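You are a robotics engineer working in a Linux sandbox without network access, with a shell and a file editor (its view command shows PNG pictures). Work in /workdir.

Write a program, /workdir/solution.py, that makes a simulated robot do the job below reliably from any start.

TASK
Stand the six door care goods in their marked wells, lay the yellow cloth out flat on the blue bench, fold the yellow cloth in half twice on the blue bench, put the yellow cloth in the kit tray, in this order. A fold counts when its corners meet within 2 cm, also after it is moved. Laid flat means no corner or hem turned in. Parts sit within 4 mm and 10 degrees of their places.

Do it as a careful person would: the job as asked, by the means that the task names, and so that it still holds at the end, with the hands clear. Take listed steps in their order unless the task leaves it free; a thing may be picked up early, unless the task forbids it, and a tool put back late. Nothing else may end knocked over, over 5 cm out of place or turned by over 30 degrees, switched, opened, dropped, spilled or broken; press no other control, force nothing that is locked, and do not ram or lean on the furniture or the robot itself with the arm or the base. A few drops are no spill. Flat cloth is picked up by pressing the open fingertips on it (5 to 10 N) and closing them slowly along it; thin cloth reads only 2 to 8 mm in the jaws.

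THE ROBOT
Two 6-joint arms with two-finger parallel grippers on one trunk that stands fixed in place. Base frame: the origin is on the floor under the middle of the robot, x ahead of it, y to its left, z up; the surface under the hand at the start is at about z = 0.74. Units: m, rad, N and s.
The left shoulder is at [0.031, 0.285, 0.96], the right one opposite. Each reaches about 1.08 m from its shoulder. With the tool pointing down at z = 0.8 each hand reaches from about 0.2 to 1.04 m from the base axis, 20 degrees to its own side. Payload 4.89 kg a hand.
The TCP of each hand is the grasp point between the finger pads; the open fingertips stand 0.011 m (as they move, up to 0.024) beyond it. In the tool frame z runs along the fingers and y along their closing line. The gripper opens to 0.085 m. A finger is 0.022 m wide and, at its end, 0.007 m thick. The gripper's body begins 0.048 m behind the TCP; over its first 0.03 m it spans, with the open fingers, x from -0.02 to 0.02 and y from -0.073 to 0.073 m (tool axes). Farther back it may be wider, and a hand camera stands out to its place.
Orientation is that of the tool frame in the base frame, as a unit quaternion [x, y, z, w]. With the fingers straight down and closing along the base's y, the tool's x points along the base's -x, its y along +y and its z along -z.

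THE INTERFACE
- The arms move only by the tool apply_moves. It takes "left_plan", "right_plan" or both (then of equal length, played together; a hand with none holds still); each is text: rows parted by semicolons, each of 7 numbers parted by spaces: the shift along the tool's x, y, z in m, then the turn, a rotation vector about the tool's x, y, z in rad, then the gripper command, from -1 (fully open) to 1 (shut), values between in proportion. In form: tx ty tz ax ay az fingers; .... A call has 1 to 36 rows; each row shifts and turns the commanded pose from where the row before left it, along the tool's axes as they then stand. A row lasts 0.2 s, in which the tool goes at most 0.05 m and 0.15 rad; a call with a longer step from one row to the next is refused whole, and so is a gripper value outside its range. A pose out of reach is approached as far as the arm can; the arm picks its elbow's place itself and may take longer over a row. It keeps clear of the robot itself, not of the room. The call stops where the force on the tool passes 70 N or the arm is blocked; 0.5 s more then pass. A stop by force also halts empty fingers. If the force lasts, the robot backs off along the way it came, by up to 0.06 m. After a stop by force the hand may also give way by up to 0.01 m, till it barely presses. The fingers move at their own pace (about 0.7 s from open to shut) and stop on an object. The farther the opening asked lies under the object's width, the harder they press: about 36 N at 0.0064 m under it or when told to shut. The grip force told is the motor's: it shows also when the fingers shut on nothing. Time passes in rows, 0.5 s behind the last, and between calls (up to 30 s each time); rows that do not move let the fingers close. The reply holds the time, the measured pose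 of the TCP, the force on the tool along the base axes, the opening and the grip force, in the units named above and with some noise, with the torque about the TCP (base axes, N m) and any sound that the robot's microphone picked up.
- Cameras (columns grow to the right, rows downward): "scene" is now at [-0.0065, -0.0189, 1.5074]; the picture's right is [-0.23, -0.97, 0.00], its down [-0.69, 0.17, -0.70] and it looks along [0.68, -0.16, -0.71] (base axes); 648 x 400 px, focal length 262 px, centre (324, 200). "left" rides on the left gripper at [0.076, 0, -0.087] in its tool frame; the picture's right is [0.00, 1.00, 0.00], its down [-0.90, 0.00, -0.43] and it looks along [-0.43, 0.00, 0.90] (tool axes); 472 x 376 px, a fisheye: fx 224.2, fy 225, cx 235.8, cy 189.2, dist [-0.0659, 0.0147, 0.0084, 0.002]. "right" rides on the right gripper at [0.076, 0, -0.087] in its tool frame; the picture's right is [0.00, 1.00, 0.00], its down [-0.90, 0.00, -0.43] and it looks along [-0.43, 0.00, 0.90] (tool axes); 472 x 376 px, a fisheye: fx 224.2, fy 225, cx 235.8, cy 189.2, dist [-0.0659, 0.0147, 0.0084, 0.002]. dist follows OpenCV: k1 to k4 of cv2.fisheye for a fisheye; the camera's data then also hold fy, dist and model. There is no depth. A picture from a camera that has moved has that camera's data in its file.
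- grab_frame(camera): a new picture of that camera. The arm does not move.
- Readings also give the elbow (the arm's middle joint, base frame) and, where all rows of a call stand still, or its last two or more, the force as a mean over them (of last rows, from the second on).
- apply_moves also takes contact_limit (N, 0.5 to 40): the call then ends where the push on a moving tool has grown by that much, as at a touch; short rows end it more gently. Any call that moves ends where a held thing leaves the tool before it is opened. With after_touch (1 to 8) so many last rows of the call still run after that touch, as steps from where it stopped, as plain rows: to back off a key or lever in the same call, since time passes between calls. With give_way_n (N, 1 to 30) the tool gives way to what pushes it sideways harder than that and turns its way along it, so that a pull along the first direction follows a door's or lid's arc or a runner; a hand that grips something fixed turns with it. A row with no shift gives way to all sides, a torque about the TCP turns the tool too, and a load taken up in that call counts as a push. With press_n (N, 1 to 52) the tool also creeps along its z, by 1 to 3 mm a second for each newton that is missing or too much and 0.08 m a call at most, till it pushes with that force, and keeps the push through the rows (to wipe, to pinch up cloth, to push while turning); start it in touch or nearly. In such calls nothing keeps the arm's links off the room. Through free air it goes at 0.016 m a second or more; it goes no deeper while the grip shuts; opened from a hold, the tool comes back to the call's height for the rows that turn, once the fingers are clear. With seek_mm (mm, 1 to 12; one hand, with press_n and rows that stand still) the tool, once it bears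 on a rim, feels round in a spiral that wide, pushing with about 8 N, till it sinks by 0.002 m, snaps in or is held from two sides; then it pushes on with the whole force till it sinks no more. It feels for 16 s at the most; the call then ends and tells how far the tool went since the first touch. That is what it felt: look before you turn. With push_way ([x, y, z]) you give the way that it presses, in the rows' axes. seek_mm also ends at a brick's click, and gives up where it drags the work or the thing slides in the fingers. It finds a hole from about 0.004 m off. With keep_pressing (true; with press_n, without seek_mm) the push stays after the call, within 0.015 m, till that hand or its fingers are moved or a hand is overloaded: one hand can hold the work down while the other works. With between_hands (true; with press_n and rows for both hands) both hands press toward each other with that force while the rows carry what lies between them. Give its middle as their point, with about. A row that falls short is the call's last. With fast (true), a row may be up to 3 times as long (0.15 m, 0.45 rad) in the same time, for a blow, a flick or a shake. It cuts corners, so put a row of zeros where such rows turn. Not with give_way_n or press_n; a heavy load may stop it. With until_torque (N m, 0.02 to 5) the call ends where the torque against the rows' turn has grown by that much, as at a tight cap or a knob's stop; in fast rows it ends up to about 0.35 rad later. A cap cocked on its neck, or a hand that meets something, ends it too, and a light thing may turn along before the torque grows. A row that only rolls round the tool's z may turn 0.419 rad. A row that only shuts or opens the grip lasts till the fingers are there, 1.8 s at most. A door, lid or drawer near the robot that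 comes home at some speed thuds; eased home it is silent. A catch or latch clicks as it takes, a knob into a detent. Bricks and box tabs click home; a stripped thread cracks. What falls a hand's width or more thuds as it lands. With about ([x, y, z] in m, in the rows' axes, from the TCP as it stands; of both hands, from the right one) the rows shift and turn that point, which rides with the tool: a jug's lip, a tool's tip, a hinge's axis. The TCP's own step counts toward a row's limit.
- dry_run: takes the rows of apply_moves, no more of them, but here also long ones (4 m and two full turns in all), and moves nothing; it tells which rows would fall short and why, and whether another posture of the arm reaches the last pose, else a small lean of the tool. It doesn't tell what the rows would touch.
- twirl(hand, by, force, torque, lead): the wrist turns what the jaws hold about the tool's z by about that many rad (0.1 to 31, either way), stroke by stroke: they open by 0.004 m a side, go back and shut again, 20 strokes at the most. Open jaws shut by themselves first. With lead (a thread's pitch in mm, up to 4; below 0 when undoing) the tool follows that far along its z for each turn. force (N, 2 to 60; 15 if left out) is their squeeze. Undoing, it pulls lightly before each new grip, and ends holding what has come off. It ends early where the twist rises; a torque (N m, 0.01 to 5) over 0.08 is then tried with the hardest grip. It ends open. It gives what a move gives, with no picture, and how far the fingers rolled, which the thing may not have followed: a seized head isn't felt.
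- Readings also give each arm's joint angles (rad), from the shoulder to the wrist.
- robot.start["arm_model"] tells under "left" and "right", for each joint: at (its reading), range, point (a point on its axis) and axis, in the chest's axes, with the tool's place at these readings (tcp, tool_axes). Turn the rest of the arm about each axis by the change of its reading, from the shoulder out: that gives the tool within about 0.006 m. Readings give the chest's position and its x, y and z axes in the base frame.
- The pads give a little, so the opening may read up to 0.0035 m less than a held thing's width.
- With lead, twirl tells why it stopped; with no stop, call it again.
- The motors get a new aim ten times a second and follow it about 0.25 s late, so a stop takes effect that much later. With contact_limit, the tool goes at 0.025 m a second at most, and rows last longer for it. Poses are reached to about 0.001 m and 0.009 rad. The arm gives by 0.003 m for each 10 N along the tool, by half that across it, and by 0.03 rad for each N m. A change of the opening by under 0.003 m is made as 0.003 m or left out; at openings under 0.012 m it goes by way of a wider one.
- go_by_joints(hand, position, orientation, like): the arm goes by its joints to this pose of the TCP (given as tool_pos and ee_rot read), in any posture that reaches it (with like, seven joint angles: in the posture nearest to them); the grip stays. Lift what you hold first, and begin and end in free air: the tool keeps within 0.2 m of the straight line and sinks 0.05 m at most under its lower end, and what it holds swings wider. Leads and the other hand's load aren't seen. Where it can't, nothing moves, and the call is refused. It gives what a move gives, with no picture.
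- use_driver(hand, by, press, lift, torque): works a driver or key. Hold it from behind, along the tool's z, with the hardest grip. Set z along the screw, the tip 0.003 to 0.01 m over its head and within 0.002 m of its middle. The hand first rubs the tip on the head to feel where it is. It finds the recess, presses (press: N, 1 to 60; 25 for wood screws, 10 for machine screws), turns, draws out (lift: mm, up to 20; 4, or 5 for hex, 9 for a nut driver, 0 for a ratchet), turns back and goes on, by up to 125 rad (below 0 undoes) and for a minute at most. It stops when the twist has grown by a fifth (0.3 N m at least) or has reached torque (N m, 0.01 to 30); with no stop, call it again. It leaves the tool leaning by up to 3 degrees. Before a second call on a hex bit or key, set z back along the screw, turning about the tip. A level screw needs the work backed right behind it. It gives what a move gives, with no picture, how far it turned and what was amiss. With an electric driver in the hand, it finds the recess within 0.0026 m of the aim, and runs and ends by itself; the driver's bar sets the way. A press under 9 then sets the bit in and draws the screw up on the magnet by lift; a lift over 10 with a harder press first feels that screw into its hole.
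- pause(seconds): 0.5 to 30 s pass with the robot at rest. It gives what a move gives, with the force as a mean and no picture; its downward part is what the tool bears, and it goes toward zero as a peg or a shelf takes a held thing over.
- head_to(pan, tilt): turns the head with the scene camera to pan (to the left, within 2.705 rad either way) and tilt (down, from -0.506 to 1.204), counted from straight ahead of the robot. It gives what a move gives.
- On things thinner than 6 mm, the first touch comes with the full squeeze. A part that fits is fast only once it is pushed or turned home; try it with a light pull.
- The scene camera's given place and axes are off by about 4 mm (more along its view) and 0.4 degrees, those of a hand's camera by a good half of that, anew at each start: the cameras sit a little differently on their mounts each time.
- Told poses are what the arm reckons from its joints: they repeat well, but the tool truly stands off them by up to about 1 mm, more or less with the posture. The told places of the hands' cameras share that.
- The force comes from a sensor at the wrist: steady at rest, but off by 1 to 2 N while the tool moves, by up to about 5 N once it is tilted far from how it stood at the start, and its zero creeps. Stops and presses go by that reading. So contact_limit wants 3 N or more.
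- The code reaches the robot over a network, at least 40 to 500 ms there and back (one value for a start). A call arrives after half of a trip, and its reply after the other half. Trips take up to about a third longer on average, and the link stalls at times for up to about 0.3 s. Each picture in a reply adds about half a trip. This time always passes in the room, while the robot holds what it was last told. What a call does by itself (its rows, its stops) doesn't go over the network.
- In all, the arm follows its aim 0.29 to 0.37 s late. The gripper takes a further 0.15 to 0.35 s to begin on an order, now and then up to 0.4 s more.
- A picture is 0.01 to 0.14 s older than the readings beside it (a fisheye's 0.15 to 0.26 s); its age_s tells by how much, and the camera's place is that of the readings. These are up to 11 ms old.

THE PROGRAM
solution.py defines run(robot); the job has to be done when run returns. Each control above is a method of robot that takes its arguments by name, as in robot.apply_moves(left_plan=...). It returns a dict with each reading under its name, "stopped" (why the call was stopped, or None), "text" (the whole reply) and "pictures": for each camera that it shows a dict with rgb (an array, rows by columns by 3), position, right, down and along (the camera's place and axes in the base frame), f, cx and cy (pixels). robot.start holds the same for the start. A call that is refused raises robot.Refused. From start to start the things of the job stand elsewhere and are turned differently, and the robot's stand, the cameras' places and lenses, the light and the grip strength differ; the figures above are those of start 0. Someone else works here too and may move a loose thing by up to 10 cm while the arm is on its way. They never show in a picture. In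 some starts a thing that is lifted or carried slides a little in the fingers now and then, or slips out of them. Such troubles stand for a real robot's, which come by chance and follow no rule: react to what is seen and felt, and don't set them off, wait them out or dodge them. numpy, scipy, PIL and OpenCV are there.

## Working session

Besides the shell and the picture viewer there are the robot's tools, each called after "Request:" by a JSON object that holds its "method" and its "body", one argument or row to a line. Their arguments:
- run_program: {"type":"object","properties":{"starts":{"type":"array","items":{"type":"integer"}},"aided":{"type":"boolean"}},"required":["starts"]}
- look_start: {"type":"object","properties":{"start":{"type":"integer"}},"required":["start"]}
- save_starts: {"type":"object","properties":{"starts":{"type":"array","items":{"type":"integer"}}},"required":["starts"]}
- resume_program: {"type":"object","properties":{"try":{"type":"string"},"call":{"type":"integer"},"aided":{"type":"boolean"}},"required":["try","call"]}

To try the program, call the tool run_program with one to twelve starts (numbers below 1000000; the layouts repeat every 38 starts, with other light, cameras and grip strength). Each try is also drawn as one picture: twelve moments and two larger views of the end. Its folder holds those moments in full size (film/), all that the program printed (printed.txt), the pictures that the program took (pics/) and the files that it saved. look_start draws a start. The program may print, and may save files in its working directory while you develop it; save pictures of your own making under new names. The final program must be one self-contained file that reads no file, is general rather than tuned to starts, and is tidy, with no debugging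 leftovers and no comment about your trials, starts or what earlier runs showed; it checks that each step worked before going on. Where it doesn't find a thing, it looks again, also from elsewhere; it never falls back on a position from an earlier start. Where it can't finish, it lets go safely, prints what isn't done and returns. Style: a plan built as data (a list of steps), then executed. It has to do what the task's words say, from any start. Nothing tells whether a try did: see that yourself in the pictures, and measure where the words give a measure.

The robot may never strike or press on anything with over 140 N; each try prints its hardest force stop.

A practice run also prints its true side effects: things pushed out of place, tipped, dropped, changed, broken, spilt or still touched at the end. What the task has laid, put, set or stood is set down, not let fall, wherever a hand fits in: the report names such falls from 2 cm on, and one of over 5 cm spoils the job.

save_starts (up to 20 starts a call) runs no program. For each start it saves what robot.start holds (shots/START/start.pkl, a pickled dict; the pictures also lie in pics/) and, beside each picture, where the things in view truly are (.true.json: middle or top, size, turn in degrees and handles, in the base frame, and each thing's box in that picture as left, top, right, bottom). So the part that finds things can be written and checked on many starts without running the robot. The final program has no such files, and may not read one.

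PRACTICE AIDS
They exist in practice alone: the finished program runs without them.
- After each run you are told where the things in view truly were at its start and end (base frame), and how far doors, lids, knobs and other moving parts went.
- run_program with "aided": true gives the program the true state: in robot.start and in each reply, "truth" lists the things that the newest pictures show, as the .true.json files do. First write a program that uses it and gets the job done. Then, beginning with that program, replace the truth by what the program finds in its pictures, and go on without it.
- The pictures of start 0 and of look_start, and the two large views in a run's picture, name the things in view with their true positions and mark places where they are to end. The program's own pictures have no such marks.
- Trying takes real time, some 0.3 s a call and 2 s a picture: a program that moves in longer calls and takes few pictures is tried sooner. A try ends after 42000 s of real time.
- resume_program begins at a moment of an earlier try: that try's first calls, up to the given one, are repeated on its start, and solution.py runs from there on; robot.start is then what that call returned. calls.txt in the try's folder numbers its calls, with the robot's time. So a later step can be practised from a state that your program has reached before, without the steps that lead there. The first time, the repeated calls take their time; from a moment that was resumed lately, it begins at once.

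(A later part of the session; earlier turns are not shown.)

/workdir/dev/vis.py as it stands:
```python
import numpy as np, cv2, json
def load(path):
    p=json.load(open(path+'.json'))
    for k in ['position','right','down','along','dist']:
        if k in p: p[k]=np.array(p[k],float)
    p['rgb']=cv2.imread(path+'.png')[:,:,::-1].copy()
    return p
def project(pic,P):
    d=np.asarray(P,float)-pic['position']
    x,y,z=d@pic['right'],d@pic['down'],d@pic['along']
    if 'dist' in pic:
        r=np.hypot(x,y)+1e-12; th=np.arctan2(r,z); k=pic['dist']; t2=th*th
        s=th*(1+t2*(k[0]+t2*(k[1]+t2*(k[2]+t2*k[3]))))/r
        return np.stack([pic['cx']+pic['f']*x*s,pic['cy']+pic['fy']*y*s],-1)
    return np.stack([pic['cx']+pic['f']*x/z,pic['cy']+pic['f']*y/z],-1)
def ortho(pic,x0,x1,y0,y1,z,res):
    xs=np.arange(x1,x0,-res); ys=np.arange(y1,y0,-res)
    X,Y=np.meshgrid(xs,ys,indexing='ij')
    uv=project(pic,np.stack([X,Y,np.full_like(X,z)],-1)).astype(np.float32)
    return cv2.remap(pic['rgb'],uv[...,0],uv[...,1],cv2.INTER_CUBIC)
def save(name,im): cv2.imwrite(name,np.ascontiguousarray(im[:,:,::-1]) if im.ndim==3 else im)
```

```bash
cd /workdir && cat src/e_cloth.py
```

```text
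CLOTH_SIDE = 0.292
LANE = -0.09
SIDEWAYS = 1.15


class Outline:
    """The cloth's silhouette on a level plane."""
    STEP = 0.001

    def __init__(self, view, z, window=(0.53, 1.09, -0.66, 0.40)):
        points = grid(*window, z, self.STEP)
        r, g, b = np.moveaxis(cv2.GaussianBlur(view.sample(points), (0, 0), 1.0), -1, 0)
        core = ndimage.binary_opening((2 * g - r - b > 0.17 * g + 4) & (r > 1.25 * b), iterations=2)
        labels, count = ndimage.label(ndimage.binary_closing(core, iterations=4))
        if not count:
            raise Trouble("the cloth is not in view")
        core = labels == 1 + np.argmax(np.bincount(labels.ravel())[1:])
        inner, outer = ndimage.binary_erosion(core, iterations=3), ~ndimage.binary_dilation(core, iterations=8)
        tint = (r + g) / 2 - b
        halfway = sum(tint[tuple(ndimage.distance_transform_edt(~zone, return_distances=False, return_indices=True))]
                      for zone in (inner, outer)) / 2
        mask = ndimage.binary_fill_holes(ndimage.binary_dilation(inner, iterations=8, mask=tint > halfway))
        self.inside = points[mask][:, :2]
        if len(self.inside) < 300:
            raise Trouble("the cloth is not in view")
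        self.area = len(self.inside) * self.STEP ** 2 / CLOTH_SIDE ** 2
        self.middle = self.inside.mean(0)
        rim = max(cv2.findContours(mask.astype(np.uint8), cv2.RETR_EXTERNAL, cv2.CHAIN_APPROX_NONE)[0], key=len)[:, 0]
        self.rim = points[rim[:, 1], rim[:, 0], :2]
        self.fit_sides()

    def fit_sides(self):
        """Corners run near left, far left, far right, near right; side k goes from corner k to the next."""
        self.tips = np.array([self.rim[np.argmax(self.rim @ way)] for way in ((-1, 1), (1, 1), (1, -1), (-1, -1))])
        lines, self.waves = [], []
        for k in range(4):
            a, b = self.tips[k], self.tips[(k + 1) % 4]
            along = (self.rim - a) @ (b - a) / max((b - a) @ (b - a), 1e-9)
            out = across(unit(b - a + 1e-9))
            edge = self.rim[(abs(along - 0.5) < 0.42) & ((self.rim - self.middle) @ out > 0)]
            edge = edge if len(edge) > 5 else np.array([a, b])
            line = cv2.fitLine(np.float32(edge * 1000), cv2.DIST_HUBER, 2, 0.01, 0.01).ravel().astype(float)
            normal = across(line[:2])
            lines.append((normal, normal @ line[2:] / 1000))
            self.waves.append(np.abs(edge @ normal - lines[-1][1]).max())
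        self.corners = np.array([np.linalg.lstsq([lines[k - 1][0], lines[k][0]], [lines[k - 1][1], lines[k][1]], rcond=None)[0]
                                 for k in range(4)])
        self.lengths = np.linalg.norm(np.roll(self.corners, -1, 0) - self.corners, axis=1)
        self.blunt = np.array([np.linalg.norm(self.rim - c, axis=1).min() for c in self.corners])

    def lies_flat(self):
        return self.area > 0.985 and self.lengths.min() > CLOTH_SIDE - 0.008 and self.blunt.max() < 0.011

    def is_heap(self):
        return self.area < 0.42 or np.linalg.norm(self.tips[0] - self.tips[3]) < 0.15

    def has_side_turned_in(self):
        return self.lengths[[0, 2]].min() > CLOTH_SIDE - 0.025 and self.lengths[[1, 3]].max() < CLOTH_SIDE - 0.015

    def near_corners(self):
        """Left and right. A flat cloth's are placed by its whole square, a sharp one by its sides, a ragged one by its tip."""
        if self.lies_flat():
            a, b, c, d = self.corners
            half = unit(a + b - c - d + across(b + c - a - d)) * CLOTH_SIDE / 2
            return [self.corners.mean(0) + across(half) + s * half for s in (1, -1)]
        return [self.corners[k] if np.linalg.norm(self.corners[k] - self.tips[k]) < 0.006 else self.tips[k] for k in (0, 3)]

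    def near_lobes(self):
        """The two tips of a heap's end that faces the robot, the left one first."""
        end = self.inside[self.inside[:, 0] < self.inside[:, 0].min() + 0.06].mean(0)
        way = unit(end - self.middle - 0.01 * X[:2])
        rim = self.rim[self.rim @ way > (self.rim @ way).max() - 0.05]
        return [rim[np.argmax(rim @ (way - s * across(way)))] for s in (1, -1)], way


def check_grip(rig, layers=1):
    if min(rig.width(h) for h in HANDS) < (0.0006 if layers == 1 else 0.0017):
        raise Trouble("a hand has missed the cloth or a layer of it")


class Pair:
    """Both hands side by side. xy is the middle between the fingertips, span runs from there to the left ones.

    height counts from the bench, lean points the fingers ahead, splay leans each wrist away from the other,
    turn swings the whole pair to the left, and alike puts both cameras on the left instead of outside.
    """

    def __init__(self, rig, left, right, **state):
        self.rig = rig
        span = (np.asarray(left) - right) / 2
        self.state = dict(xy=np.asarray(left) - span, span=span, height=0.13, lean=0.0, splay=(0.0, 0.0),
                          turn=0.0, alike=False, gap=0.0) | state

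    @staticmethod
    def pose(hand, xy, span, height, lean, splay, turn, alike, gap):
        line = at(heading(np.clip(np.arctan2(span[1], span[0]), 1.15, np.pi - 1.15) + turn))
        out = SIDE[hand] * line
        tilt = Rot.from_rotvec(-lean * line) * Rot.from_rotvec(np.cross(Z, out) * splay[hand == "right"])
        camera = line if alike else out
        R = tilt.as_matrix() @ np.column_stack([camera, np.cross(camera, Z), -Z])
        tips = at(xy, BENCH + height) + SIDE[hand] * Rot.from_euler("z", turn).apply(at(span))
        return tips - R[:, 2] * tip_reach(gap), R, gap

    def go(self, *stations, **options):
        ways = {h: [] for h in HANDS}
        for station in stations:
            self.state.update(station)
            for h in HANDS:
                ways[h].append(self.pose(h, **self.state))
        return self.rig.move(ways, **options)

    def follow(self, y, *stations, **options):
        """Stations given as (x, height, lean)."""
        self.go(*[dict(xy=(x, y), height=height, lean=lean) for x, height, lean in stations], **options)

    def set_gap(self, gap):
        self.rig.set_gap(HANDS, gap)
        self.state["gap"] = gap

    def squared(self, slack=0.001):
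        """The span that the hands have now, turned along y."""
        left, right = (p + R[:, 2] * tip_reach(0) for p, R in (self.rig.pose(h) for h in HANDS))
        return Y[:2] * (np.linalg.norm((left - right)[:2]) / 2 - slack)

    def pinch(self):
        """Presses the open fingertips on the cloth and closes them slowly."""
        self.go(dict(height=0.05), dict(height=0.01))
        self.rig.hold_still(HANDS, 4, press_n=7)
        self.rig.hold_still(HANDS, 4, gap=0.0, press_n=7)
        self.state["gap"] = 0.0
        for hand in HANDS:
            if self.rig.now[hand + "_grasp_force"] < 12:
                self.rig.set_gap([hand], self.rig.width(hand) + 0.004)
                self.rig.set_gap([hand], 0.0)
        check_grip(self.rig)

    def drag(self, left, right):
        """Presses the shut fingertips on the cloth and slides them to these places."""
        self.go(dict(gap=0.0), dict(height=0.03))
        self.go(dict(height=0.002), speed=0.1)
        self.rig.hold_still(HANDS, 3, press_n=4)
        self.rig.move({h: [(self.rig.aim[h][0] + at(goal - self.state["xy"] - SIDE[h] * self.state["span"]),)]
                       for h, goal in zip(HANDS, (left, right))}, speed=0.06, press_n=4)
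        self.go(dict(xy=(left + right) / 2, span=(left - right) / 2, height=0.05))

    def scoop(self):
        """Lifts the hem that overhangs the bench with the lower fingers and shuts the jaws on it."""
        y, face = self.state["xy"][1], FRONT - 0.0025 - 0.011 * np.sin(max(self.state["splay"]))

        def lower_tip(back, height, gap=0.048):
            return dict(xy=(face - back + gap / 2 * np.cos(SIDEWAYS), y), height=height + gap / 2 * np.sin(SIDEWAYS),
                        gap=gap, lean=SIDEWAYS)

        self.go(dict(xy=(FRONT - 0.03, y), height=0.13, lean=0.5, gap=0.048), lower_tip(0.04, 0.05), lower_tip(0.04, -0.021))
        for sweep in (0.0035, 0.007, 0.009):
            self.go(lower_tip(0.02, -0.021), lower_tip(0, -0.021), speed=0.1)
            self.go(lower_tip(0, -0.012), lower_tip(sweep, 0.004), speed=0.05)
            self.go(lower_tip(sweep, 0.004, 0.014), rows=6)
            self.set_gap(0.0)
            if max(self.rig.width(h) for h in HANDS) < 0.0065 or sweep > 0.008:
                break
            self.set_gap(0.048)

    def stretch(self):
        """Pulls the held edge taut."""
        self.go(dict(span=(CLOTH_SIDE / 2 + 0.04) * Y[:2]), contact_limit=3)
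        check_grip(self.rig)
        span = self.squared(0.003)
        self.state.update(span=span, splay=(0, 0) if span[1] > 0.1 else (0.25, 0.25))

    def let_go(self, gap=0.012, distance=0.05):
        """Opens a little and draws the fingers off the cloth."""
        self.set_gap(max(gap, *(self.rig.width(h) + 0.008 for h in HANDS)))
        self.rig.move({h: [(self.rig.aim[h][0] - distance * self.rig.aim[h][1][:, 2],)] for h in HANDS}, speed=0.12)
        self.set_gap(0.04)
        self.rig.move({h: [(self.rig.aim[h][0] + 0.05 * Z,)] for h in HANDS})

    def part(self, xy):
        self.go(dict(xy=xy, height=0.18, span=0.14 * Y[:2], lean=0.0, splay=(0, 0), turn=0.0))


def survey(rig, z=BENCH + 0.001, xy=(0.76, LANE), height=0.29):
    rig.move({"left": [(np.array([0.60, 0.18, 0.96]), upright(-np.pi / 2), 0.05)],
              "right": [(at(xy, BENCH + height), upright(np.pi / 2), OPEN)]})
    cloth = Outline(rig.look("right"), z)
    if DEV: show(cloth)
    return cloth


OVER_THE_EDGE = (0.565, 0.33, 0), (0.565, 0.20, 0), (0.70, 0.08, 0)


def pinch_and_draw(pair):
    """Pinches the cloth, pulls the pinches apart and draws the cloth over the bench's front edge."""
    pair.pinch()
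    pair.go(dict(height=0.08), dict(xy=(0.68, LANE), height=0.33, span=pair.squared()), dict(turn=0.0))
    pair.stretch()
    pair.follow(LANE, *OVER_THE_EDGE, (0.87, 0.04, 0.15), (0.87, 0.02, 0.15), speed=0.2)
    pair.let_go(0.03)


def open_heap(rig, cloth, inset):
    """Takes a heap by its two nearest tips."""
    above = np.clip(cloth.middle + [-0.04, 0.04], (0.62, -0.3), (0.82, 0.0))
    tips, way = survey(rig, BENCH + 0.012, above, 0.24).near_lobes()
    spots = [tip - inset * unit(way - 0.5 * s * across(way)) for tip, s in zip(tips, (1, -1))]
    pair = Pair(rig, *spots, splay=(0.35, 0.35), gap=0.045)
    span = pair.state["span"]
    pair.go(dict(span=span + 0.07 * Y[:2]), dict(span=span))
    pinch_and_draw(pair)


def draw_by_side(rig, cloth):
    """Takes the cloth by its right side, so that hems turned in at the sides come to lie near and far."""
    far, near = cloth.corners[2:]
    line = unit(near - far)
    spots = near - 0.022 * line - 0.028 * across(line), far + 0.022 * line - 0.028 * across(line)
    pair = Pair(rig, *spots, turn=np.pi / 2, alike=True, gap=0.045)
    pair.state["span"] = -across(pair.state["span"])
    pair.go(dict(xy=(0.72, LANE), height=0.2, turn=0.0), dict(xy=np.mean(spots, 0), height=0.13, turn=np.pi / 2))
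    pinch_and_draw(pair)


def take_near_edge(rig, cloth, overhang, layers=1, alike=False):
    """Drags the near edge out over the bench's front edge and takes it there by its ends."""
    left, right = cloth.near_corners()
    half, line = np.linalg.norm(left - right) / 2, unit(left - right)
    inward, splay = -across(line) * (overhang + 0.016), 0.22 * (half < 0.105)
    pair = Pair(rig, left + inward - 0.018 * line, right + inward + 0.018 * line, splay=(splay, splay))
    y = np.clip(pair.state["xy"][1], lane(half) - 0.015, lane(half) + 0.015)
    pair.drag(*[np.array([FRONT + 0.014, y + s * (half - 0.018)]) for s in (1, -1)])
    if DEV: DEV("gdrag")
    pair.state.update(span=(half - 0.015) * Y[:2], alike=alike)
    pair.scoop()
    pair.bite = pair.state["xy"][0] - FRONT + overhang - 0.002
    if DEV: print("BITE", pair.bite, pair.state["xy"][0]); DEV("gbit")
    check_grip(rig, layers)
    return pair


def lane(half):
    """Where a cloth of this half width is worked on."""
    return LANE + max(0, CLOTH_SIDE / 2 - half) / 2


def hang(pair, y):
    pair.follow(y, (0.60, 0.09, 0.9), (0.70, 0.33, 0.0))
    check_grip(pair.rig)


def draw_out(rig, cloth):
    """Hangs the cloth by its near corners and draws it back on to the bench over the front edge."""
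    pair = take_near_edge(rig, cloth, 0.013)
    hang(pair, LANE)
    if pair.state["span"][1] < CLOTH_SIDE / 2 - 0.018:
        pair.stretch()
    pair.follow(LANE, *OVER_THE_EDGE, (0.855, 0.07, 0.0), (0.875, 0.03, 0.05), speed=0.18)
    check_grip(rig)
    pair.set_gap(max(0.016, *(rig.width(h) + 0.008 for h in HANDS)))
    pair.follow(LANE, (0.908, 0.018, 0.25), speed=0.08)
    pair.go(dict(gap=0.04, height=0.04), dict(xy=(0.86, LANE), height=0.12))


def fold_over(pair):
    """Draws the hanging cloth just on to the bench, then lays the held hem back on the other one."""
    rig, span, hem = pair.rig, pair.state["span"][1], FRONT + 0.014
    y = lane(span + 0.015)
    hang(pair, y)
    pair.follow(y, *OVER_THE_EDGE, (hem + 0.2, 0.055, 0), speed=0.18)
    pair.follow(y, (hem + CLOTH_SIDE - pair.bite - 0.015, 0.05, 0), speed=0.1)
    pair.follow(y, (hem + 0.216, 0.10, 0.2), (hem + 0.146, 0.12, 0.45), (hem + 0.05, 0.06, 1.05), speed=0.12)
    check_grip(rig)
    below = []
    for hand, corner in zip(HANDS, (0, 3)):
        due = np.array([hem, y + SIDE[hand] * (span + 0.015)])
        tip = Outline(rig.look(hand), BENCH, (hem - 0.03, hem + 0.08, due[1] - 0.05, due[1] + 0.05)).tips[corner]
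        if DEV: print("BELOW", tip, "due", due)
        below.append(due + np.clip(tip - due, -0.025, 0.025))
    goal = np.mean(below, 0) + pair.bite * X[:2]
    pair.go(dict(xy=goal + [0.015, 0], height=0.032, lean=1.1, span=unit(below[0] - below[1]) * span),
            dict(xy=goal, height=0.021), speed=0.08)
    pair.let_go()
    pair.part((0.6, LANE))


def first_fold(rig, cloth):
    fold_over(take_near_edge(rig, cloth, 0.017))


def turn_lengthwise(rig, cloth):
    """Lifts the once folded cloth by its paired corners and lays it down with a short side along the front edge."""
    pair = take_near_edge(rig, cloth, 0.02, layers=2, alike=True)
    x, y = FRONT + pair.state["span"][1] + 0.02, LANE - 0.016
    pair.follow(pair.state["xy"][1], (0.60, 0.07, 0.9), (0.68, 0.18, 0.45), speed=0.18)
    pair.go(*[dict(xy=(x, y + 0.05 * k), turn=k * np.pi / 6) for k in (1, 2, 3)])
    check_grip(rig)
    pair.go(*[dict(xy=(x, y + back), height=height, lean=lean)
              for back, height, lean in ((0.15, 0.14, 0.45), (0.11, 0.115, 0.45), (0.05, 0.065, 0.5), (0, 0.018, 0.6))], speed=0.12)
    check_grip(rig)
    pair.let_go(0.014, 0.04)
    pair.go(dict(height=0.18, lean=0.3), dict(xy=(0.68, LANE), turn=0.0, lean=0.0))


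def second_fold(rig, cloth):
    fold_over(take_near_edge(rig, cloth, 0.019, layers=2))


def stow(rig, cloth, bay):
    pair = take_near_edge(rig, cloth, 0.021, layers=4)
    y = pair.state["xy"][1]
    pair.go(dict(xy=(0.60, y), height=0.07, lean=0.9), dict(xy=(0.68, y), height=0.2, lean=0.6, splay=(0.38, 0.02)), speed=0.15)
    x, y = bay
    pair.follow(y, (x + 0.02, 0.2, 0.6), (x + 0.08, 0.18, 0.6), speed=0.15)
    pair.follow(y, (x + 0.08, 0.155, 0.6), (x + 0.04, 0.115, 0.6), (x - 0.024, 0.05, 0.6), (x - 0.054, 0.022, 0.6), speed=0.13)
    check_grip(rig)
    pair.let_go(0.018, 0.06)
    pair.go(dict(xy=(0.66, -0.2), height=0.18, span=0.12 * Y[:2], lean=0.3, splay=(0.1, 0)))


def put_cloth_down(rig):
    """After a mishap: a cloth that hangs is drawn out on to the bench, one that lies is let go."""
    tips = [p + R[:, 2] * tip_reach(rig.gap[h]) for h in HANDS for p, R in [rig.pose(h)]]
    pair = Pair(rig, tips[0][:2], tips[1][:2], splay=(0.3, 0.3))
    if any(rig.gap[h] == 0 and rig.width(h) > 0.0006 and tip[2] > BENCH + 0.08 for h, tip in zip(HANDS, tips)):
        pair.go(dict(xy=(0.70, LANE), height=0.33, span=np.clip(pair.squared(), 0, 0.14)))
        pair.follow(LANE, *OVER_THE_EDGE, (0.87, 0.02, 0.15))
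    pair.let_go(0.03)
```

```bash
cd /workdir && cat dev/exp16.py; echo -------; cat dev/exp18.py; echo ------; cat dev/fake.py dev/kin.py; ls dev runs
```

```text
DEVCAMS = ["scene"]
def twice(rig, name, step, *view):
    for attempt in range(2):
        tag(name); c = survey(rig, *view)
        if name == "fold1t" and c.area > 0.56: raise Trouble("fold came open")
        tag({"fold1": "gturn", "fold1t": "gf2", "fold2": "gstow"}[name])
        try:
            return step(rig, c)
        except Trouble as e:
            print("TROUBLE", e); put_cloth_down(rig)
    raise Trouble("twice")
def run(robot):
    rig = Rig(robot)
    robot.head_to(pan=-0.1, tilt=0.65)
    try:
        slide(rig, -0.33, -0.43)
        heaps = 0
        for n in range(7):
            tag(f"r{n}" if n else "heap"); c = survey(rig)
            if c.lies_flat() or n == 6 or n == 5 and c.area > 0.95: break
            try:
                tag(f"g{n}")
                if c.is_heap():
                    heaps += 1; open_heap(rig, c, 0.014 + 0.007 * heaps)
                elif c.has_side_turned_in():
                    print("SIDE"); draw_by_side(rig, c)
                else:
                    draw_out(rig, c)
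            except Trouble as e:
                print("TROUBLE", e); put_cloth_down(rig)
        if c.area < 0.9: raise Trouble("not flat")
        tag("gf1"); first_fold(rig, c)
        twice(rig, "fold1", turn_lengthwise, 0.743, (0.66, LANE))
        twice(rig, "fold1t", second_fold, 0.743, (0.66, LANE))
        slide(rig, -0.427, -0.327)
        twice(rig, "fold2", lambda rig, c: stow(rig, c, (0.762, -0.33)), 0.744, (0.61, LANE + 0.04), 0.2)
        tag("end"); survey(rig, 0.756, (0.76, -0.33), 0.2)
    except Trouble as e:
        print("FAILED", e); tag("gfail"); rig.look("scene")
    except Exception:
        print(traceback.format_exc())
-------
def run(robot):
    job = Job(robot); rig = job.rig
    try:
        tag("wells"); find_wells(job); tag("goods"); find_goods(job)
        rnd = np.random.default_rng(int(abs(job.feet[TIN]).sum() * 1e6))
        def views(t):
            tag(t); park(job, "left"); rig.rise("right", TRAVEL)
            look_round(rig, "right", job.tray.point(-0.005, 0.04, 0.95))
        views("ref")
        tray = job.tray
        places = [(-0.1315, 0.1095, (0.66, -0.75)), (-0.1315, -0.03, (1, 0)), (0.0655, 0.08, (1, 0)), (0.0655, -0.06, (1, 0)), (0.105, 0.033, (1, 0)), (-0.03, 0.1095, (0, -1))]
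        places = [places[k] for k in rnd.permutation(6)]
        for n in range(6):
            def distance(good):
                return np.linalg.norm(np.diff([job.feet[good][:2], *job.way_from(job.feet[good])], axis=0), axis=1).sum()
            job.good, gate = min(job.waiting, key=distance), job.route()[0]
            good = job.good; tag("t")
            try:
                foot = job.feet[good]
                if foot[1] > gate[1] + 0.06 or spare_reach("right", at(foot, TRAVEL), upright()) < 0.02:
                    take(job, "left"); set_down(job, [gate])
                take(job, "right")
                x, y, way = places[n]; way = at(way)
                spot = tray.point(x, y, CARRY) + way * rnd.choice([-1, 1]) * good.radius * rnd.uniform(0.45, 1.05)
                moving = rnd.random() < 0.4
                carry(job, [at(xy, CARRY + 0.06) for xy in job.way_from(job.feet[good])[:-1]] + [spot - moving * 0.04 * way + 0.06 * Z], upright(np.pi / 2), speed=0.2)
                carry(job, [spot - moving * 0.04 * way])
                print("DROP", good.name, spot, moving)
                if moving:
                    p = rig.aim["right"][0]
                    rig.play({"right": [(p + way * 0.02 * k, upright(np.pi / 2), 2 * good.radius + (0.016 if k > 1 else -0.004)) for k in range(1, 4)]}, {})
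                rig.set_gap(["right"], 2 * good.radius + 0.03)
            except Trouble as e:
                print("TROUBLE", e); rig.set_gap([job.hand], 0.06)
            job.held = None; job.waiting.remove(good); job.feet.pop(good)
            views("drop" + good.name.split()[0])
    except Exception:
        print(traceback.format_exc())
------
"""Kinematic stand-in: checks rows, reach and code paths."""
import sys,pickle,numpy as np,glob,os
from scipy.spatial.transform import Rotation as Rot
sys.path.insert(0,'/workdir/dev'); import kin
os.makedirs('/tmp/fk',exist_ok=True); os.chdir('/tmp/fk')
ns={}; exec(open('/workdir/solution.py').read(),ns)
class Robot:
    class Refused(Exception): pass
    def __init__(s,pics):
        s.start=pickle.load(open('/workdir/shots/5/start.pkl','rb')); s.now={k:v for k,v in s.start.items() if k!='pictures'}; s.pics=pics
        s.arm={h:kin.Arm(s.start,h) for h in ('left','right')}
        for h,a in s.arm.items(): a.ik(a.tcp,a.R0)
    def head_to(s,**k): return s.now
    def grab_frame(s,camera):
        p=pickle.load(open(s.pics.get(ns['TAG'][0],s.pics['flat']),'rb')); return dict(pictures={camera:p},truth=p['truth'])
    def apply_moves(s,**k):
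        s.now=dict(s.now,stopped=None); hs=[h for h in ('left','right') if h+'_plan' in k]; warn={}
        for rows in zip(*[k[h+'_plan'].split(';') for h in hs]):
            if 'contact_limit' in k and len(hs)==2 and abs(s.now['left_tool_pos'][1]-s.now['right_tool_pos'][1])>0.25: s.now['stopped']='touch'; break
            for h,r in zip(hs,rows):
                p=np.array(s.now[h+'_tool_pos']); R=Rot.from_quat(s.now[h+'_ee_rot'])
                r=np.array(r.split(),float); assert np.linalg.norm(r[:3])<=0.05 and np.linalg.norm(r[3:6])<=0.15
                p=p+R.apply(r[:3]); R=R*Rot.from_rotvec(r[3:6]); m=ns['spare_reach'](h,p,R.as_matrix()); e,room,j=s.arm[h].ik(p,R.as_matrix())
                if m<0.008: warn['REACH'+h]=min(warn.get('REACH'+h,(9,)),(round(m,3),p.round(3).tolist()))
                if room<0.03: warn['JOINT'+h]=min(warn.get('JOINT'+h,(9,)),(round(room,3),j,p.round(3).tolist()))
                s.now[h+'_tool_pos']=p; s.now[h+'_ee_rot']=R.as_quat(); s.now[h+'_grip_width']=max(0.002,(1-r[6])/2*0.085); s.now[h+'_grasp_force']=20
            d=kin.gap(*s.arm.values())
            if d<0.03: warn['ARMS']=min(warn.get('ARMS',(9,)),(round(d,3),np.round(s.now['left_tool_pos'],3).tolist(),np.round(s.now['right_tool_pos'],3).tolist()))
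        for w,v in warn.items(): print(ns['TAG'][0],w,*v)
        rows=k[hs[0]+'_plan'].split(';'); assert len(rows)<=36
        s.now['t']+=0.2*len(rows)+0.7
        return s.now

class Sq:
    def __init__(s,x0,x1,y0,y1,area=1):
        s.corners=s.tips=np.array([[x0,y1],[x1,y1],[x1,y0],[x0,y0]]); s.middle=s.corners.mean(0); s.area=area; s.lengths=s.blunt=s.waves=np.zeros(4)
    def lies_flat(s): return s.area==1
    def is_heap(s): return False
    def has_side_turned_in(s): return s.area==.85
    def near_corners(s): return list(s.corners[[0,3]])
Real=ns['Outline']; cnt=[0]
def Out(view,z,window=None):
    t=ns['TAG'][0]
    if window is not None and t in('gf1','gf2'):
        x,y=window[0]+0.03,(window[2]+window[3])/2; return Sq(x,x+.1,y,y)
    if t=='r2': return Sq(.60,.897,-.225,.03,.85)
    if t=='r3': return Sq(.605,.897,-.236,.056)
    if t=='fold1': return Sq(.6,.746,-.236,.056,.5)
    if t=='fold1t': return Sq(.596,.888,-.135,.015,.5)
    if t=='fold2': return Sq(.602,.75,-.14,.01)
    if t=='fold2p':
        cnt[0]+=1; d=[0,.014,.028][min(cnt[0],2)]; return Sq(.602-d,.75-d,-.163,-.017)
    return Real(view,z)
ns['Outline']=Out
g=lambda p:glob.glob('/workdir/runs/'+p)[0]
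ns['run'](Robot(dict(heap=g('018_start36/d001*'),g0=g('018_start36/d001*'),r1=g('017_start12/d*_r1_*'),flat=g('013_start4/d*two*'))))
import numpy as np
from scipy.spatial.transform import Rotation as Rot
class Arm:
    def __init__(s,start,h):
        m=start['arm_model'][h]; s.at=np.array(m['at']); s.rng=np.array(m['range']); s.pt=np.array(m['point'])+[0,0,0.96]; s.ax=np.array(m['axis'],float)
        s.tcp=np.array(m['tcp'])+[0,0,0.96]; s.R0=np.array(m['tool_axes']).T; s.q=s.at.copy(); s.idx=[0,1,3,4,5,6]
    def fk(s,q):
        R=np.eye(3); t=np.zeros(3); P=[]; A=[]
        for i in s.idx:
            p=R@s.pt[i]+t; a=R@s.ax[i]/np.linalg.norm(s.ax[i]); P.append(p); A.append(a)
            D=Rot.from_rotvec(a*(q[i]-s.at[i])).as_matrix(); R=D@R; t=D@(t-p)+p
        return R@s.tcp+t,R@s.R0,np.array(P),np.array(A)
    def ik(s,p,R):
        q=s.q.copy()
        for _ in range(12):
            pp,RR,P,A=s.fk(q); e=np.r_[p-pp,Rot.from_matrix(R@RR.T).as_rotvec()]
            if abs(e).max()<1e-4: break
            J=np.vstack([np.cross(A,pp-P).T,A.T]); q[s.idx]+=np.clip(np.linalg.solve(J.T@J+1e-5*np.eye(6),J.T@e),-.3,.3)
        s.q=q; s.P=np.vstack([P,pp-RR[:,2]*0.075]); s.tool=(pp,RR)
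        room=np.minimum(q-s.rng[:,0],s.rng[:,1]-q)[s.idx]
        return abs(e).max(),room.min(),s.idx[int(room.argmin())]
    def balls(s):
        P=s.P; out=[]
        for a,b,r in ((P[2],P[3],0.045),(P[3],P[4],0.045),(P[4],P[5],0.045),(P[5],P[6],0.038)):
            out+=[(*(a+(b-a)*u),r) for u in np.linspace(0,1,9)]
        p,R=s.tool; out.append((*(p+R@[0.076,0,-0.095]),0.025))
        return np.array(out)
def gap(a,b):
    A,B=a.balls(),b.balls(); return (np.linalg.norm(A[:,None,:3]-B[None,:,:3],axis=2)-A[:,3:]-B[:,3]).min()
dev:
core0.py
crop.py
d_cloth_014.py
d_cloth_017.py
d_cloth_018.py
d_cloth_019.py
d_cloth_020.py
debug.py
drag.py
exp1.py
exp10.py
exp11.py
exp12.py
exp13.py
exp14.py
exp15.py
exp16.py
exp17.py
exp18.py
exp2.py
exp3.py
exp4.py
exp5.py
exp6.py
exp7.py
exp8.py
exp9.py
fake.py
keys.py
kin.py
ld.py
lib1.py
miss.py
mont.py
rep.py
strip.py
t_col.py
t_edge.py
t_heap.py
t_out.py
vec.py
vis.py

runs:
003_start0
004_start4
004_start5
005_start10
005_start13
005_start2
005_start34
005_start36
005_start4
005_start5
005_start8
006_start10
006_start12
006_start13
006_start2
006_start21
006_start27
006_start31
006_start34
006_start36
006_start4
006_start5
006_start8
007_start5
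008_start5
009_start5
010_start5
011_start5
012_start5
013_start10
013_start12
013_start13
013_start2
013_start21
013_start27
013_start31
013_start34
013_start36
013_start4
013_start5
013_start8
014_start4
015_start4
016_start4
017_start10
017_start12
017_start13
017_start2
017_start21
017_start27
017_start31
017_start34
017_start36
017_start4
017_start5
017_start8
018_start10
018_start12
018_start13
018_start2
018_start21
018_start27
018_start31
018_start34
018_start36
018_start4
018_start5
018_start8
019_start10
019_start12
019_start13
019_start2
019_start21
019_start27
019_start31
019_start34
019_start36
019_start4
019_start5
019_start8
020_start1
020_start11
020_start13
020_start14
020_start16
020_start2
020_start21
020_start27
020_start3
020_start6
020_start7
020_start9
021_start0
021_start15
021_start17
021_start18
021_start19
021_start20
021_start22
021_start24
021_start28
021_start30
021_start33
021_start5
022_start0
022_start15
022_start17
022_start18
022_start19
022_start20
022_start22
022_start23
022_start28
022_start30
022_start33
022_start5
023_start1
023_start10
023_start18
023_start2
023_start23
023_start28
023_start3
023_start4
023_start6
023_start7
023_start8
023_start9
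```

View /workdir/start0/pics/000_scene.png

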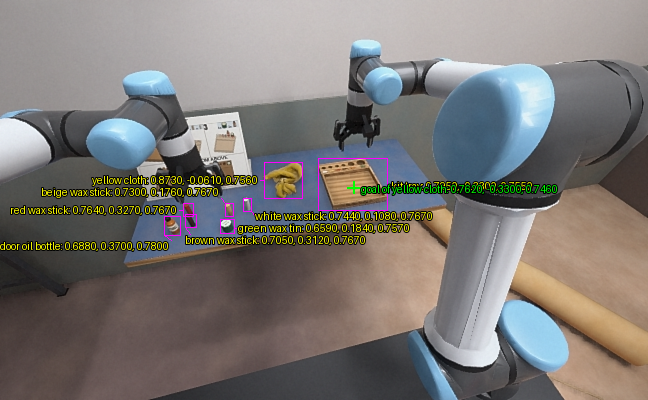

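```bash
cd /workdir && cat /tmp/t24.py; cat dev/ld.py; ls runs/022_start5 | head -50; grep -v "^  t=" runs/022_start5/log.txt | cut -c1-170 | head -70
```

```text
import sys,time; sys.path.insert(0,'/tmp')
import t20
from t20 import *
t20.ns['DEV']=1
from multiprocessing import Pool
import re
C=[]
if sys.argv[1]=='tray':
    for s,good,old,new,T in cases(): C.append((s,good,old,new,T,None))
else:
  for s in starts('022'):
    K={}; L=[l for l in open(f'/workdir/runs/022_start{s}/log.txt')]; P=pics(f'022_start{s}/d*.pkl'); last=None; k=0; seen=set()
    while k<len(P):
        p=P[k]; K.update(things(p)); t=p['file'].split('_')[2]
        if t=='good' and k+2<len(P) and all('_good_' in q['file'] for q in P[k:k+3]):
            for q in P[k:k+3]: K.update(things(q))
            good=[g for g in GOODS if g.name.startswith(last)][0]
            key=(good.name,tuple(K[good.name]['centre']))
            if key not in seen: C.append((s,good,None,P[k:k+3],dict(K),np.array(p['now'][p['file'].split('_')[-1][:-4]+'_tool_pos'])))
            seen.add(key); k+=3
        else:
            if t in [g.name.split()[0] for g in GOODS]: last=t
            k+=1
def one(c):
    s,good,old,new,T,p=C[c]; t0=time.time()
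    t=T.get(good.name); tray=Tray.__new__(Tray); tray.middle=np.array(T['kit tray']['centre'][:2])+[.001,-.001]; tray.turn=0
    V=lambda P:[View(p,p['mount']) for p in sorted(P,key=lambda p:p['position'][1])]
    B=V(new); y=tray.middle[1]
    if old: masks=[changed(a,b) for a,b in zip(V(old),B)]; places=grid(.59,1.0,y-.17,y+.24,.77,.003).reshape(-1,3)
    else:
        masks=[~is_yellow(b.rgb) for b in B]; places=near(p,0.18,0.003,0.765).reshape(-1,3)
        places=places[is_clear(places,[np.array(x['centre']) for n,x in T.items() if n!=good.name and n in [g.name for g in GOODS]])&(tray.ground(places)==BENCH)]
    try: f,ax=find_pose(B,masks,good,tray,places)
    except Trouble: f,ax=np.zeros(3),Z
    sc=getattr(find_pose,'score',0); find_pose.score=0
    e=(f+ax*good.height/2-t['centre'])*1000 if t else np.zeros(3); tl=np.degrees(np.arccos(ax[2]))
    there=t and (not old or t['centre'][1]<y+.24) and t['centre'][2]>.7
    dt=min(abs(tl-t['tilt']),abs(180-tl-t['tilt'])) if t else 0
    bad=np.linalg.norm(e)>5 or dt>10
    return (there,bad,sc,f"{s} {good.name[:5]} sc {sc:.2f} e {e.round(0)} tilt {tl:.0f}/{t and t['tilt']} {t and t['centre']} {time.time()-t0:.0f}s")
if __name__=='__main__':
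    out=Pool(2).map(one,range(len(C)),1)
    print('good',sum(o[0] and not o[1] for o in out),'of',sum(bool(o[0]) for o in out),'lowest',np.sort([o[2] for o in out if o[0] and not o[1]])[:12].round(2),'absent',np.round([o[2] for o in out if not o[0]],2))
    for o in out:
        if o[0] and (o[1] or sys.argv[1]!='tray'): print('  BAD' if o[1] else '  ok',o[3])
import sys,glob,pickle,os,numpy as np
sys.path.insert(0,'/workdir/dev')
from vis import ortho,save
np.set_printoptions(precision=4,suppress=True,linewidth=220)
def source(*names):
    ns={'DEV':None}; exec(''.join(open(f'/workdir/src/{n}.py').read() for n in names),ns); return ns
def pics(pat): return [dict(pickle.load(open(f,'rb')),file=f.split('runs/')[1]) for f in sorted(glob.glob('/workdir/runs/'+pat))]
def starts(run): return sorted(int(d.split('start')[-1]) for d in glob.glob(f'/workdir/runs/{run}_start*'))
def things(p): return {t['name']:t for t in p['truth'] or [] if 'centre' in t}
calls.txt
d001_wells_right.pkl
d002_wells_right.pkl
d003_wells_right.pkl
d004_wells_right.pkl
d005_goods_left.pkl
d006_goods_left.pkl
d007_goods_left.pkl
d008_goods_left.pkl
d009_goods_left.pkl
d010_goods_left.pkl
d011_red_left.pkl
d012_red_right.pkl
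d013_good_right.pkl
d014_good_right.pkl
d015_good_right.pkl
d016_red_right.pkl
d017_good_right.pkl
d018_good_right.pkl
d019_good_right.pkl
d020_red_right.pkl
d021_good_right.pkl
d022_good_right.pkl
d023_good_right.pkl
d024_red_right.pkl
d025_good_right.pkl
d026_good_right.pkl
d027_good_right.pkl
d028_red_right.pkl
d029_red_right.pkl
d030_red_right.pkl
d031_red_right.pkl
d032_final_scene.pkl
film
film.png
log.txt
pics
printed.txt
solution.py
== wells
THING wells white wax stick [0.793, 0.209, 0.767] yaw -104.0 tilt 0
THING wells beige wax stick [0.789, 0.348, 0.767] yaw -106.0 tilt 0
THING wells red wax stick [0.678, 0.265, 0.767] yaw 48.0 tilt 0
THING wells brown wax stick [0.823, 0.45, 0.767] yaw -98.0 tilt 0
THING wells door oil bottle [0.838, 0.254, 0.78] yaw 2.0 tilt 0
THING wells green wax tin [0.717, 0.356, 0.757] yaw -126.0 tilt 0
CLOTH wells [[0.697, -0.037, 0.741], [0.706, -0.121, 0.749], [0.876, -0.061, 0.741], [0.825, 0.031, 0.741]] 0.793 0.3
THING wells kit tray [0.795, -0.33, 0.755] yaw -90.0 tilt 0
TRAY [ 0.795 -0.33 ] 0.0
CLOTH wells [[0.697, -0.037, 0.741], [0.706, -0.121, 0.749], [0.876, -0.061, 0.741], [0.825, 0.031, 0.741]] 0.793 0.3
CLOTH wells [[0.697, -0.037, 0.741], [0.706, -0.121, 0.749], [0.876, -0.061, 0.741], [0.825, 0.031, 0.741]] 0.793 0.3
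CLOTH wells [[0.697, -0.037, 0.741], [0.706, -0.121, 0.749], [0.876, -0.061, 0.741], [0.825, 0.031, 0.741]] 0.793 0.3
WELLS 24 [-0.1088 -1.7561 -2.4769  4.2683 -2.1959  0.9048] ['white wax stick', 'beige wax stick', 'red wax stick', 'brown wax stick']
== goods
CLOTH goods [[0.697, -0.037, 0.741], [0.706, -0.121, 0.749], [0.876, -0.061, 0.741], [0.825, 0.031, 0.741]] 0.793 0.3
THING goods care kit leaflet [0.986, 0.307, 0.873] yaw -88.0 tilt 0
CLOTH goods [[0.697, -0.037, 0.741], [0.706, -0.121, 0.749], [0.876, -0.061, 0.741], [0.825, 0.031, 0.741]] 0.793 0.3
CLOTH goods [[0.697, -0.037, 0.741], [0.706, -0.121, 0.749], [0.876, -0.061, 0.741], [0.825, 0.031, 0.741]] 0.793 0.3
CLOTH goods [[0.697, -0.037, 0.741], [0.706, -0.121, 0.749], [0.876, -0.061, 0.741], [0.825, 0.031, 0.741]] 0.793 0.3
CLOTH goods [[0.697, -0.037, 0.741], [0.706, -0.121, 0.749], [0.876, -0.061, 0.741], [0.825, 0.031, 0.741]] 0.793 0.3
CLOTH goods [[0.697, -0.037, 0.741], [0.706, -0.121, 0.749], [0.876, -0.061, 0.741], [0.825, 0.031, 0.741]] 0.793 0.3
FOUND [0.7175 0.3575 0.74  ] 1.0440089672803878
FOUND [0.8375 0.255  0.74  ] 1.08074911236763
FOUND [0.7925 0.21   0.74  ] 1.0861609359582265
FOUND [0.79 0.35 0.74] 1.08310733238856
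FOUND [0.6775 0.265  0.74  ] 1.080202399690946
FOUND [0.8225 0.4525 0.74  ] 1.070602485537529
GOODS [-0.4913 -0.9939  1.4797  0.267   0.8108 -2.5026] {'green': array([0.   , 0.001]), 'door ': array([-0.001,  0.001]), 'white': array([-0.001,  0.001]), 'beige': arra
== good
== red
CLOTH red [[0.697, -0.037, 0.741], [0.706, -0.121, 0.749], [0.876, -0.061, 0.741], [0.825, 0.031, 0.741]] 0.793 0.3
HOVER red wax stick [0.6786 0.2661 0.74  ] 1.0 [0.678, 0.265, 0.767]
  carry [0.6786 0.2661 0.788 ]
  carry [0.645 0.1   0.788]
  carry [0.645 0.1   0.728]
THING red red wax stick [0.644, 0.099, 0.767] yaw 48.0 tilt 0
CLOTH red [[0.697, -0.037, 0.741], [0.706, -0.121, 0.749], [0.876, -0.061, 0.741], [0.825, 0.031, 0.741]] 0.793 0.3
HOVER red wax stick [0.6446 0.0976 0.74  ] 1.0 [0.644, 0.099, 0.767]
  carry [0.6446 0.0976 0.788 ]
  carry [ 0.855 -0.297  0.788]
stand good 1 of 6 in its well: stopped in row 20 (right hand): the held thing left the tool; the commanded pose is now the measured one
== good
THING good red wax stick [0.703, -0.264, 0.755] yaw 39.0 tilt 90
CLOTH good [[0.697, -0.037, 0.741], [0.706, -0.121, 0.749], [0.876, -0.061, 0.741], [0.825, 0.031, 0.741]] 0.793 0.3
CLOTH good [[0.697, -0.037, 0.741], [0.706, -0.121, 0.749], [0.876, -0.061, 0.741], [0.825, 0.031, 0.741]] 0.793 0.3
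CLOTH good [[0.697, -0.037, 0.741], [0.706, -0.121, 0.749], [0.876, -0.061, 0.741], [0.825, 0.031, 0.741]] 0.793 0.3
REFOUND [ 0.7086 -0.2522  0.746 ] 0.8125277707974116 {'name': 'red wax stick', 'centre': [0.703, -0.264, 0.755], 'size': [0.018, 0.018, 0.055], 'yaw': 39.0, 'tilt': 90, '
== red
CLOTH red [[0.697, -0.037, 0.741], [0.706, -0.121, 0.749], [0.876, -0.061, 0.741], [0.825, 0.031, 0.741]] 0.793 0.3
HOVER red wax stick [ 0.7061 -0.2597  0.746 ] 0.69683653 [0.703, -0.264, 0.755]
stand good 1 of 6 in its well: the red wax stick is not in the jaws
== good
CLOTH good [[0.697, -0.037, 0.741], [0.706, -0.121, 0.749], [0.876, -0.061, 0.741], [0.825, 0.031, 0.741]] 0.793 0.3
CLOTH good [[0.697, -0.037, 0.741], [0.706, -0.121, 0.749], [0.876, -0.061, 0.741], [0.825, 0.031, 0.741]] 0.793 0.3
CLOTH good [[0.697, -0.037, 0.741], [0.706, -0.121, 0.749], [0.876, -0.061, 0.741], [0.825, 0.031, 0.741]] 0.793 0.3
REFOUND [ 0.7086 -0.2547  0.746 ] 0.9011809299389522 {'name': 'red wax stick', 'centre': [0.703, -0.264, 0.755], 'size': [0.018, 0.018, 0.055], 'yaw': 39.0, 'tilt': 90, '
== red
CLOTH red [[0.697, -0.037, 0.741], [0.706, -0.121, 0.749], [0.876, -0.061, 0.741], [0.825, 0.031, 0.741]] 0.793 0.3
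HOVER red wax stick [ 0.706  -0.2639  0.746 ] 0.8570494 [0.703, -0.264, 0.755]
stand good 1 of 6 in its well: the red wax stick is not in the jaws
== good
CLOTH good [[0.697, -0.037, 0.741], [0.706, -0.121, 0.749], [0.876, -0.061, 0.741], [0.825, 0.031, 0.741]] 0.793 0.3
CLOTH good [[0.697, -0.037, 0.741], [0.706, -0.121, 0.749], [0.876, -0.061, 0.741], [0.825, 0.031, 0.741]] 0.793 0.3
CLOTH good [[0.697, -0.037, 0.741], [0.706, -0.121, 0.749], [0.876, -0.061, 0.741], [0.825, 0.031, 0.741]] 0.793 0.3
REFOUND [ 0.7085 -0.2564  0.746 ] 0.8777165353298187 {'name': 'red wax stick', 'centre': [0.703, -0.264, 0.755], 'size': [0.018, 0.018, 0.055], 'yaw': 39.0, 'tilt': 90, '
== red
CLOTH red [[0.697, -0.037, 0.741], [0.706, -0.121, 0.749], [0.876, -0.061, 0.741], [0.825, 0.031, 0.741]] 0.793 0.3
HOVER red wax stick [ 0.7052 -0.2637  0.746 ] 0.78597176 [0.703, -0.264, 0.755]
stand good 1 of 6 in its well: the red wax stick is not in the jaws
```

```bash
cd /workdir && for s in 0 5 15 17 18 19 20 22 23 28 30 33; do echo "-- $s"; grep -E "^(INSERT|stand good|== (red|white|beige|brown|door|green))" runs/022_start$s/log.txt | cut -c1-110 | awk '{printf "%s | ", $0} /INSERT/ {} END {print ""}' | sed 's/stand good . of 6 in its well: //g; s/  */ /g; s/INSERT//g' | cut -c1-900; done
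```

```text
-- 0
== green | stopped in row 21 (right hand): the held thing left the tool; the commanded pos | the green wax tin is not found | the green wax tin is not found | == green | stopped in row 12 (right hand): the held thing left the tool; the commanded pos | the green wax tin is not found | 
-- 5
== red | stopped in row 20 (right hand): the held thing left the tool; the commanded pos | == red | the red wax stick is not in the jaws | == red | the red wax stick is not in the jaws | == red | the red wax stick is not in the jaws | == red | the red wax stick is not in the jaws | 
-- 15
== door |  [0. 0. 0.] [ 0.0001 0. -0.0001] [0.07, -0.07, 0.02] | == beige |  [0. 0. 0.] [ 0.0001 -0.0006 0.0001] [0.08, -0.1, 0.01] | == white |  [0. 0. 0.] [ 0.0002 -0.0001 -0.0002] [0.09, -0.02, 0.01] | == brown |  [0. 0. 0.] [ 0.0003 -0.0003 0.0002] [0.11, -0.07, 0.0] | == green |  [0. 0. 0.] [ 0. 0.0001 -0.0001] [0.13, -0.03, 0.04] | == red |  [0. 0. 0.] [ 0.0002 -0.0003 0. ] [0.23, -0.02, 0.03] | 
-- 17
== green |  [0. 0. 0.] [ 0.0001 0.0001 -0.0012] [0.07, 0.04, 0.01] | == red |  [0. 0. 0.] [ 0.0001 0.0001 -0.0002] [0.08, 0.04, 0.01] | == white | the white wax stick has left the jaws | == white | the white wax stick is not in the jaws | == white | the white wax stick is not in the jaws | == white | the white wax stick is not in the jaws | == white | the white wax stick is not in the jaws | 
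-- 18
== door |  [0. 0. 0.] [-0.0003 -0. -0.0001] [-0.04, -0.17, -0.01] | == white |  [0. 0. 0.] [-0.0005 -0.0002 -0.0002] [0.04, 0.07, -0.01] | == green |  [0. 0. 0.] [ 0.0001 -0.0001 -0.0003] [-0.08, 0.01, -0.01] | == beige |  [0. 0. 0.] [ 0.0004 -0.0005 0.0168] [-0.11, 0.05, -0.02] |  [1. 0. 0.] [0.0012 0.0007 0.0179] [-0.15, -0.08, -0.01] |  [-1. -0. -0.] [-0.0019 -0.0004 -0.0003] [-0.18, -0.11, -0.01] | == brown |  [0. 0. 0.] [ 0.0001 -0.0004 -0.0004] [-0.1, -0.07, 0.0] | == red |  [0. 0. 0.] [-0.0006 -0. 0.0166] [-0.05, -0.13, 0.0] |  [1. 0. 0.] [0.0018 0.0003 0.018 ] [-0.04, -0.08, -0.02] |  [-1. -0. -0.] [-0.0018 0.0002 0. ] [0.03, -0.04, 0.0] | 
-- 19
== green |  [0. 0. 0.] [ 0.0006 0. -0.0006] [-0.08, 0.07, -0.02] | == white |  [0. 0. 0.] [ 0.0009 -0.0001 -0.0001] [-0.03, 0.09, 0.01] | == brown |  [0. 0. 0.] [-0.0004 0.0004 -0.0003] [-0.05, 0.05, 0.01] | == beige |  [0. 0. 0.] [ 0.0002 -0.0004 0.0002] [-0.06, 0.11, 0.01] | == red |  [0. 0. 0.] [-0.0003 -0.0007 -0.0001] [-0.03, 0.04, 0.02] | == door |  [0. 0. 0.] [-0. 0. 0.0163] [-0.03, 0.08, 0.01] |  [1. 0. 0.] [0.0006 0. 0.0161] [-0.03, 0.12, 0.01] |  [-1. -0. -0.] [-0.0016 0. -0.0003] [0.0, -0.01, 0.01] | 
-- 20
== green |  [0. 0. 0.] [-0.0004 -0.0008 -0.0003] [0.05, -0.05, 0.01] | == door |  [0. 0. 0.] [-0.0003 -0.0001 -0.0004] [-0.03, 0.04, 0.02] | == beige |  [0. 0. 0.] [ 0.0004 -0.0003 -0. ] [0.07, 0.03, 0.0] | == white |  [0. 0. 0.] [ 0.0001 -0.0005 0. ] [0.07, 0.06, 0.01] | == red |  [0. 0. 0.] [-0.0004 -0.0001 0. ] [-0.03, 0.06, 0.03] | == brown |  [0. 0. 0.] [-0.0003 0.0004 -0.0003] [-0.07, -0.05, 0.01] | 
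-- 22
== white |  [0. 0. 0.] [ 0.0002 -0.0001 -0.0004] [0.02, -0.03, 0.01] | == brown |  [0. 0. 0.] [ 0.0003 -0.0002 0.0017] [-0.04, 0.0, 0.02] | == red | stopped in row 16 (right hand): the held thing left the tool; the commanded pos | == red |  [0. 0. 0.] [-0.0001 0. 0.0171] [0.06, 0.05, -0.02] |  [1. 0. 0.] [0.0019 0. 0.0181] [-0.04, 0.06, 0.0] |  [-1. -0. -0.] [-0.0014 0.0001 0.0001] [0.02, 0.0, 0.01] | == green | the green wax tin is not in the jaws | == green |  [0. 0. 0.] [ 0.0004 0.0001 -0. ] [0.07, 0.02, 0.03] | == door |  [0. 0. 0.] [ 0.0002 -0.0004 0.0001] [0.05, 0.1, 0.01] | == beige |  [0. 0. 0.] [ 0. 0.0001 -0. ] [-0.02, -0.04, 0.01] | 
-- 23
== beige |  [0. 0. 0.] [-0.0008 0.0003 0.0001] [-0.08, 0.16, 0.05] | == door | stopped in row 10 (left hand): the held thing left the tool; the commanded pose | == door |  [0. 0. 0.] [-0.0003 0.0003 -0.0001] [-0.18, -0.03, 0.02] | == green |  [0. 0. 0.] [ 0.0001 0.0006 -0.0002] [-0.07, 0.05, 0.03] | == white |  [0. 0. 0.] [-0.0001 0. 0.0011] [-0.16, 0.06, 0.02] | == red |  [0. 0. 0.] [-0.0002 -0.0001 -0.0002] [-0.1, -0.06, 0.04] | == brown |  [0. 0. 0.] [-0.0009 0.0001 -0.0002] [0.01, 0.11, 0.03] | 
-- 28
== beige |  [0. 0. 0.] [-0.0001 0.0001 0.0167] [0.02, -0.09, -0.01] |  [1. 0. 0.] [0.0013 0.0001 0.0177] [0.0, -0.03, 0.01] |  [-1. -0. -0.] [-0.0014 0. -0.0006] [0.01, -0.05, 0.02] | == green |  [0. 0. 0.] [-0.0001 -0.0005 -0.0003] [-0.02, 0.03, 0.0] | == red |  [0. 0. 0.] [ 0. -0.0003 0.0173] [-0.06, 0.02, 0.0] |  [1. 0. 0.] [ 0.0018 -0.0002 0.0182] [-0.02, 0.01, 0.0] |  [-1. -0. -0.] [-0.0017 -0.0002 0.0002] [0.01, 0.02, 0.0] | == white |  [0. 0. 0.] [-0.0003 0. -0.0002] [0.02, 0.1, 0.01] | == door |  [0. 0. 0.] [-0.0005 -0.0001 -0. ] [0.03, 0.02, 0.01] | == brown |  [0. 0. 0.] [ 0.0001 -0.0005 0.0172] [0.08, 0.07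, 0.0] |  [1. 0. 0.] [0.0015 0.001 0.0177] [0.08, 0.05, 0.0] |  [-1. -0. -0.] [-0.0015 -0.0001 -0.0003] [0.13, 0.09, 0.01] | 
-- 30
== green | the green wax tin is not in the jaws | == green |  [0. 0. 0.] [-0.0006 0.0001 0.0003] [-0.05, -0.01, -0.01] | == beige |  [0. 0. 0.] [-0.0004 0.0001 -0. ] [0.05, -0.06, 0.02] | == white |  [0. 0. 0.] [-0.0002 -0.0001 0. ] [-0.04, 0.03, 0.0] | == red |  [0. 0. 0.] [0.0002 0.0004 0.0168] [0.0, 0.02, 0.0] |  [1. 0. 0.] [ 0.0011 -0.0004 0.0174] [0.02, 0.0, 0.02] |  [-1. -0. -0.] [-0.0017 0.0002 -0.0006] [-0.02, -0.04, 0.02] | == brown |  [0. 0. 0.] [0.0001 0. 0.017 ] [0.03, 0.01, 0.01] |  [1. 0. 0.] [ 0.0016 -0.0001 0.018 ] [0.03, -0.01, 0.0] |  [-1. -0. -0.] [-0.0019 -0.0001 -0.0004] [0.04, -0.04, 0.03] | == door |  [0. 0. 0.] [-0.0007 -0.0006 -0. ] [0.0, -0.01, -0.01] | 
-- 33
== green |  [0. 0. 0.] [ 0.0002 0.0007 -0.0004] [0.0, 0.0, 0.0] | == red | stopped in row 4 (left hand): the held thing left the tool; the commanded pose | == red |  [0. 0. 0.] [ 0.0007 -0.0004 -0.0001] [0.02, 0.09, 0.01] | == door |  [0. 0. 0.] [ 0.0003 -0.0004 -0.0001] [-0.01, 0.01, 0.01] | == beige | stopped in row 22 (right hand): the held thing left the tool; the commanded pos | == beige |  [0. 0. 0.] [0.0006 0.0006 0.018 ] [0.01, -0.03, 0.01] |  [1. 0. 0.] [ 0.0011 -0. 0.0171] [0.04, -0.02, 0.0] |  [-1. -0. -0.] [-0.0015 0.0003 0.0173] [0.05, -0.02, 0.01] |  [0. 1. 0.] [-0.0003 0.001 0.0178] [0.05, 0.05, 0.0] |  [-0. -1. -0.] [ 0.0004 -0.0021 0.0008] [0.06, 0.01, 0.01] | == white | stopped in row 17 (left hand): the held thing left the tool; the commanded pose | == white |  [0. 0. 0.] [ 0.0001 -0.0003 -0.0001] [0.04, 0.05, 0.0] | == brown | stopped in row 16 (left hand): the held t
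```

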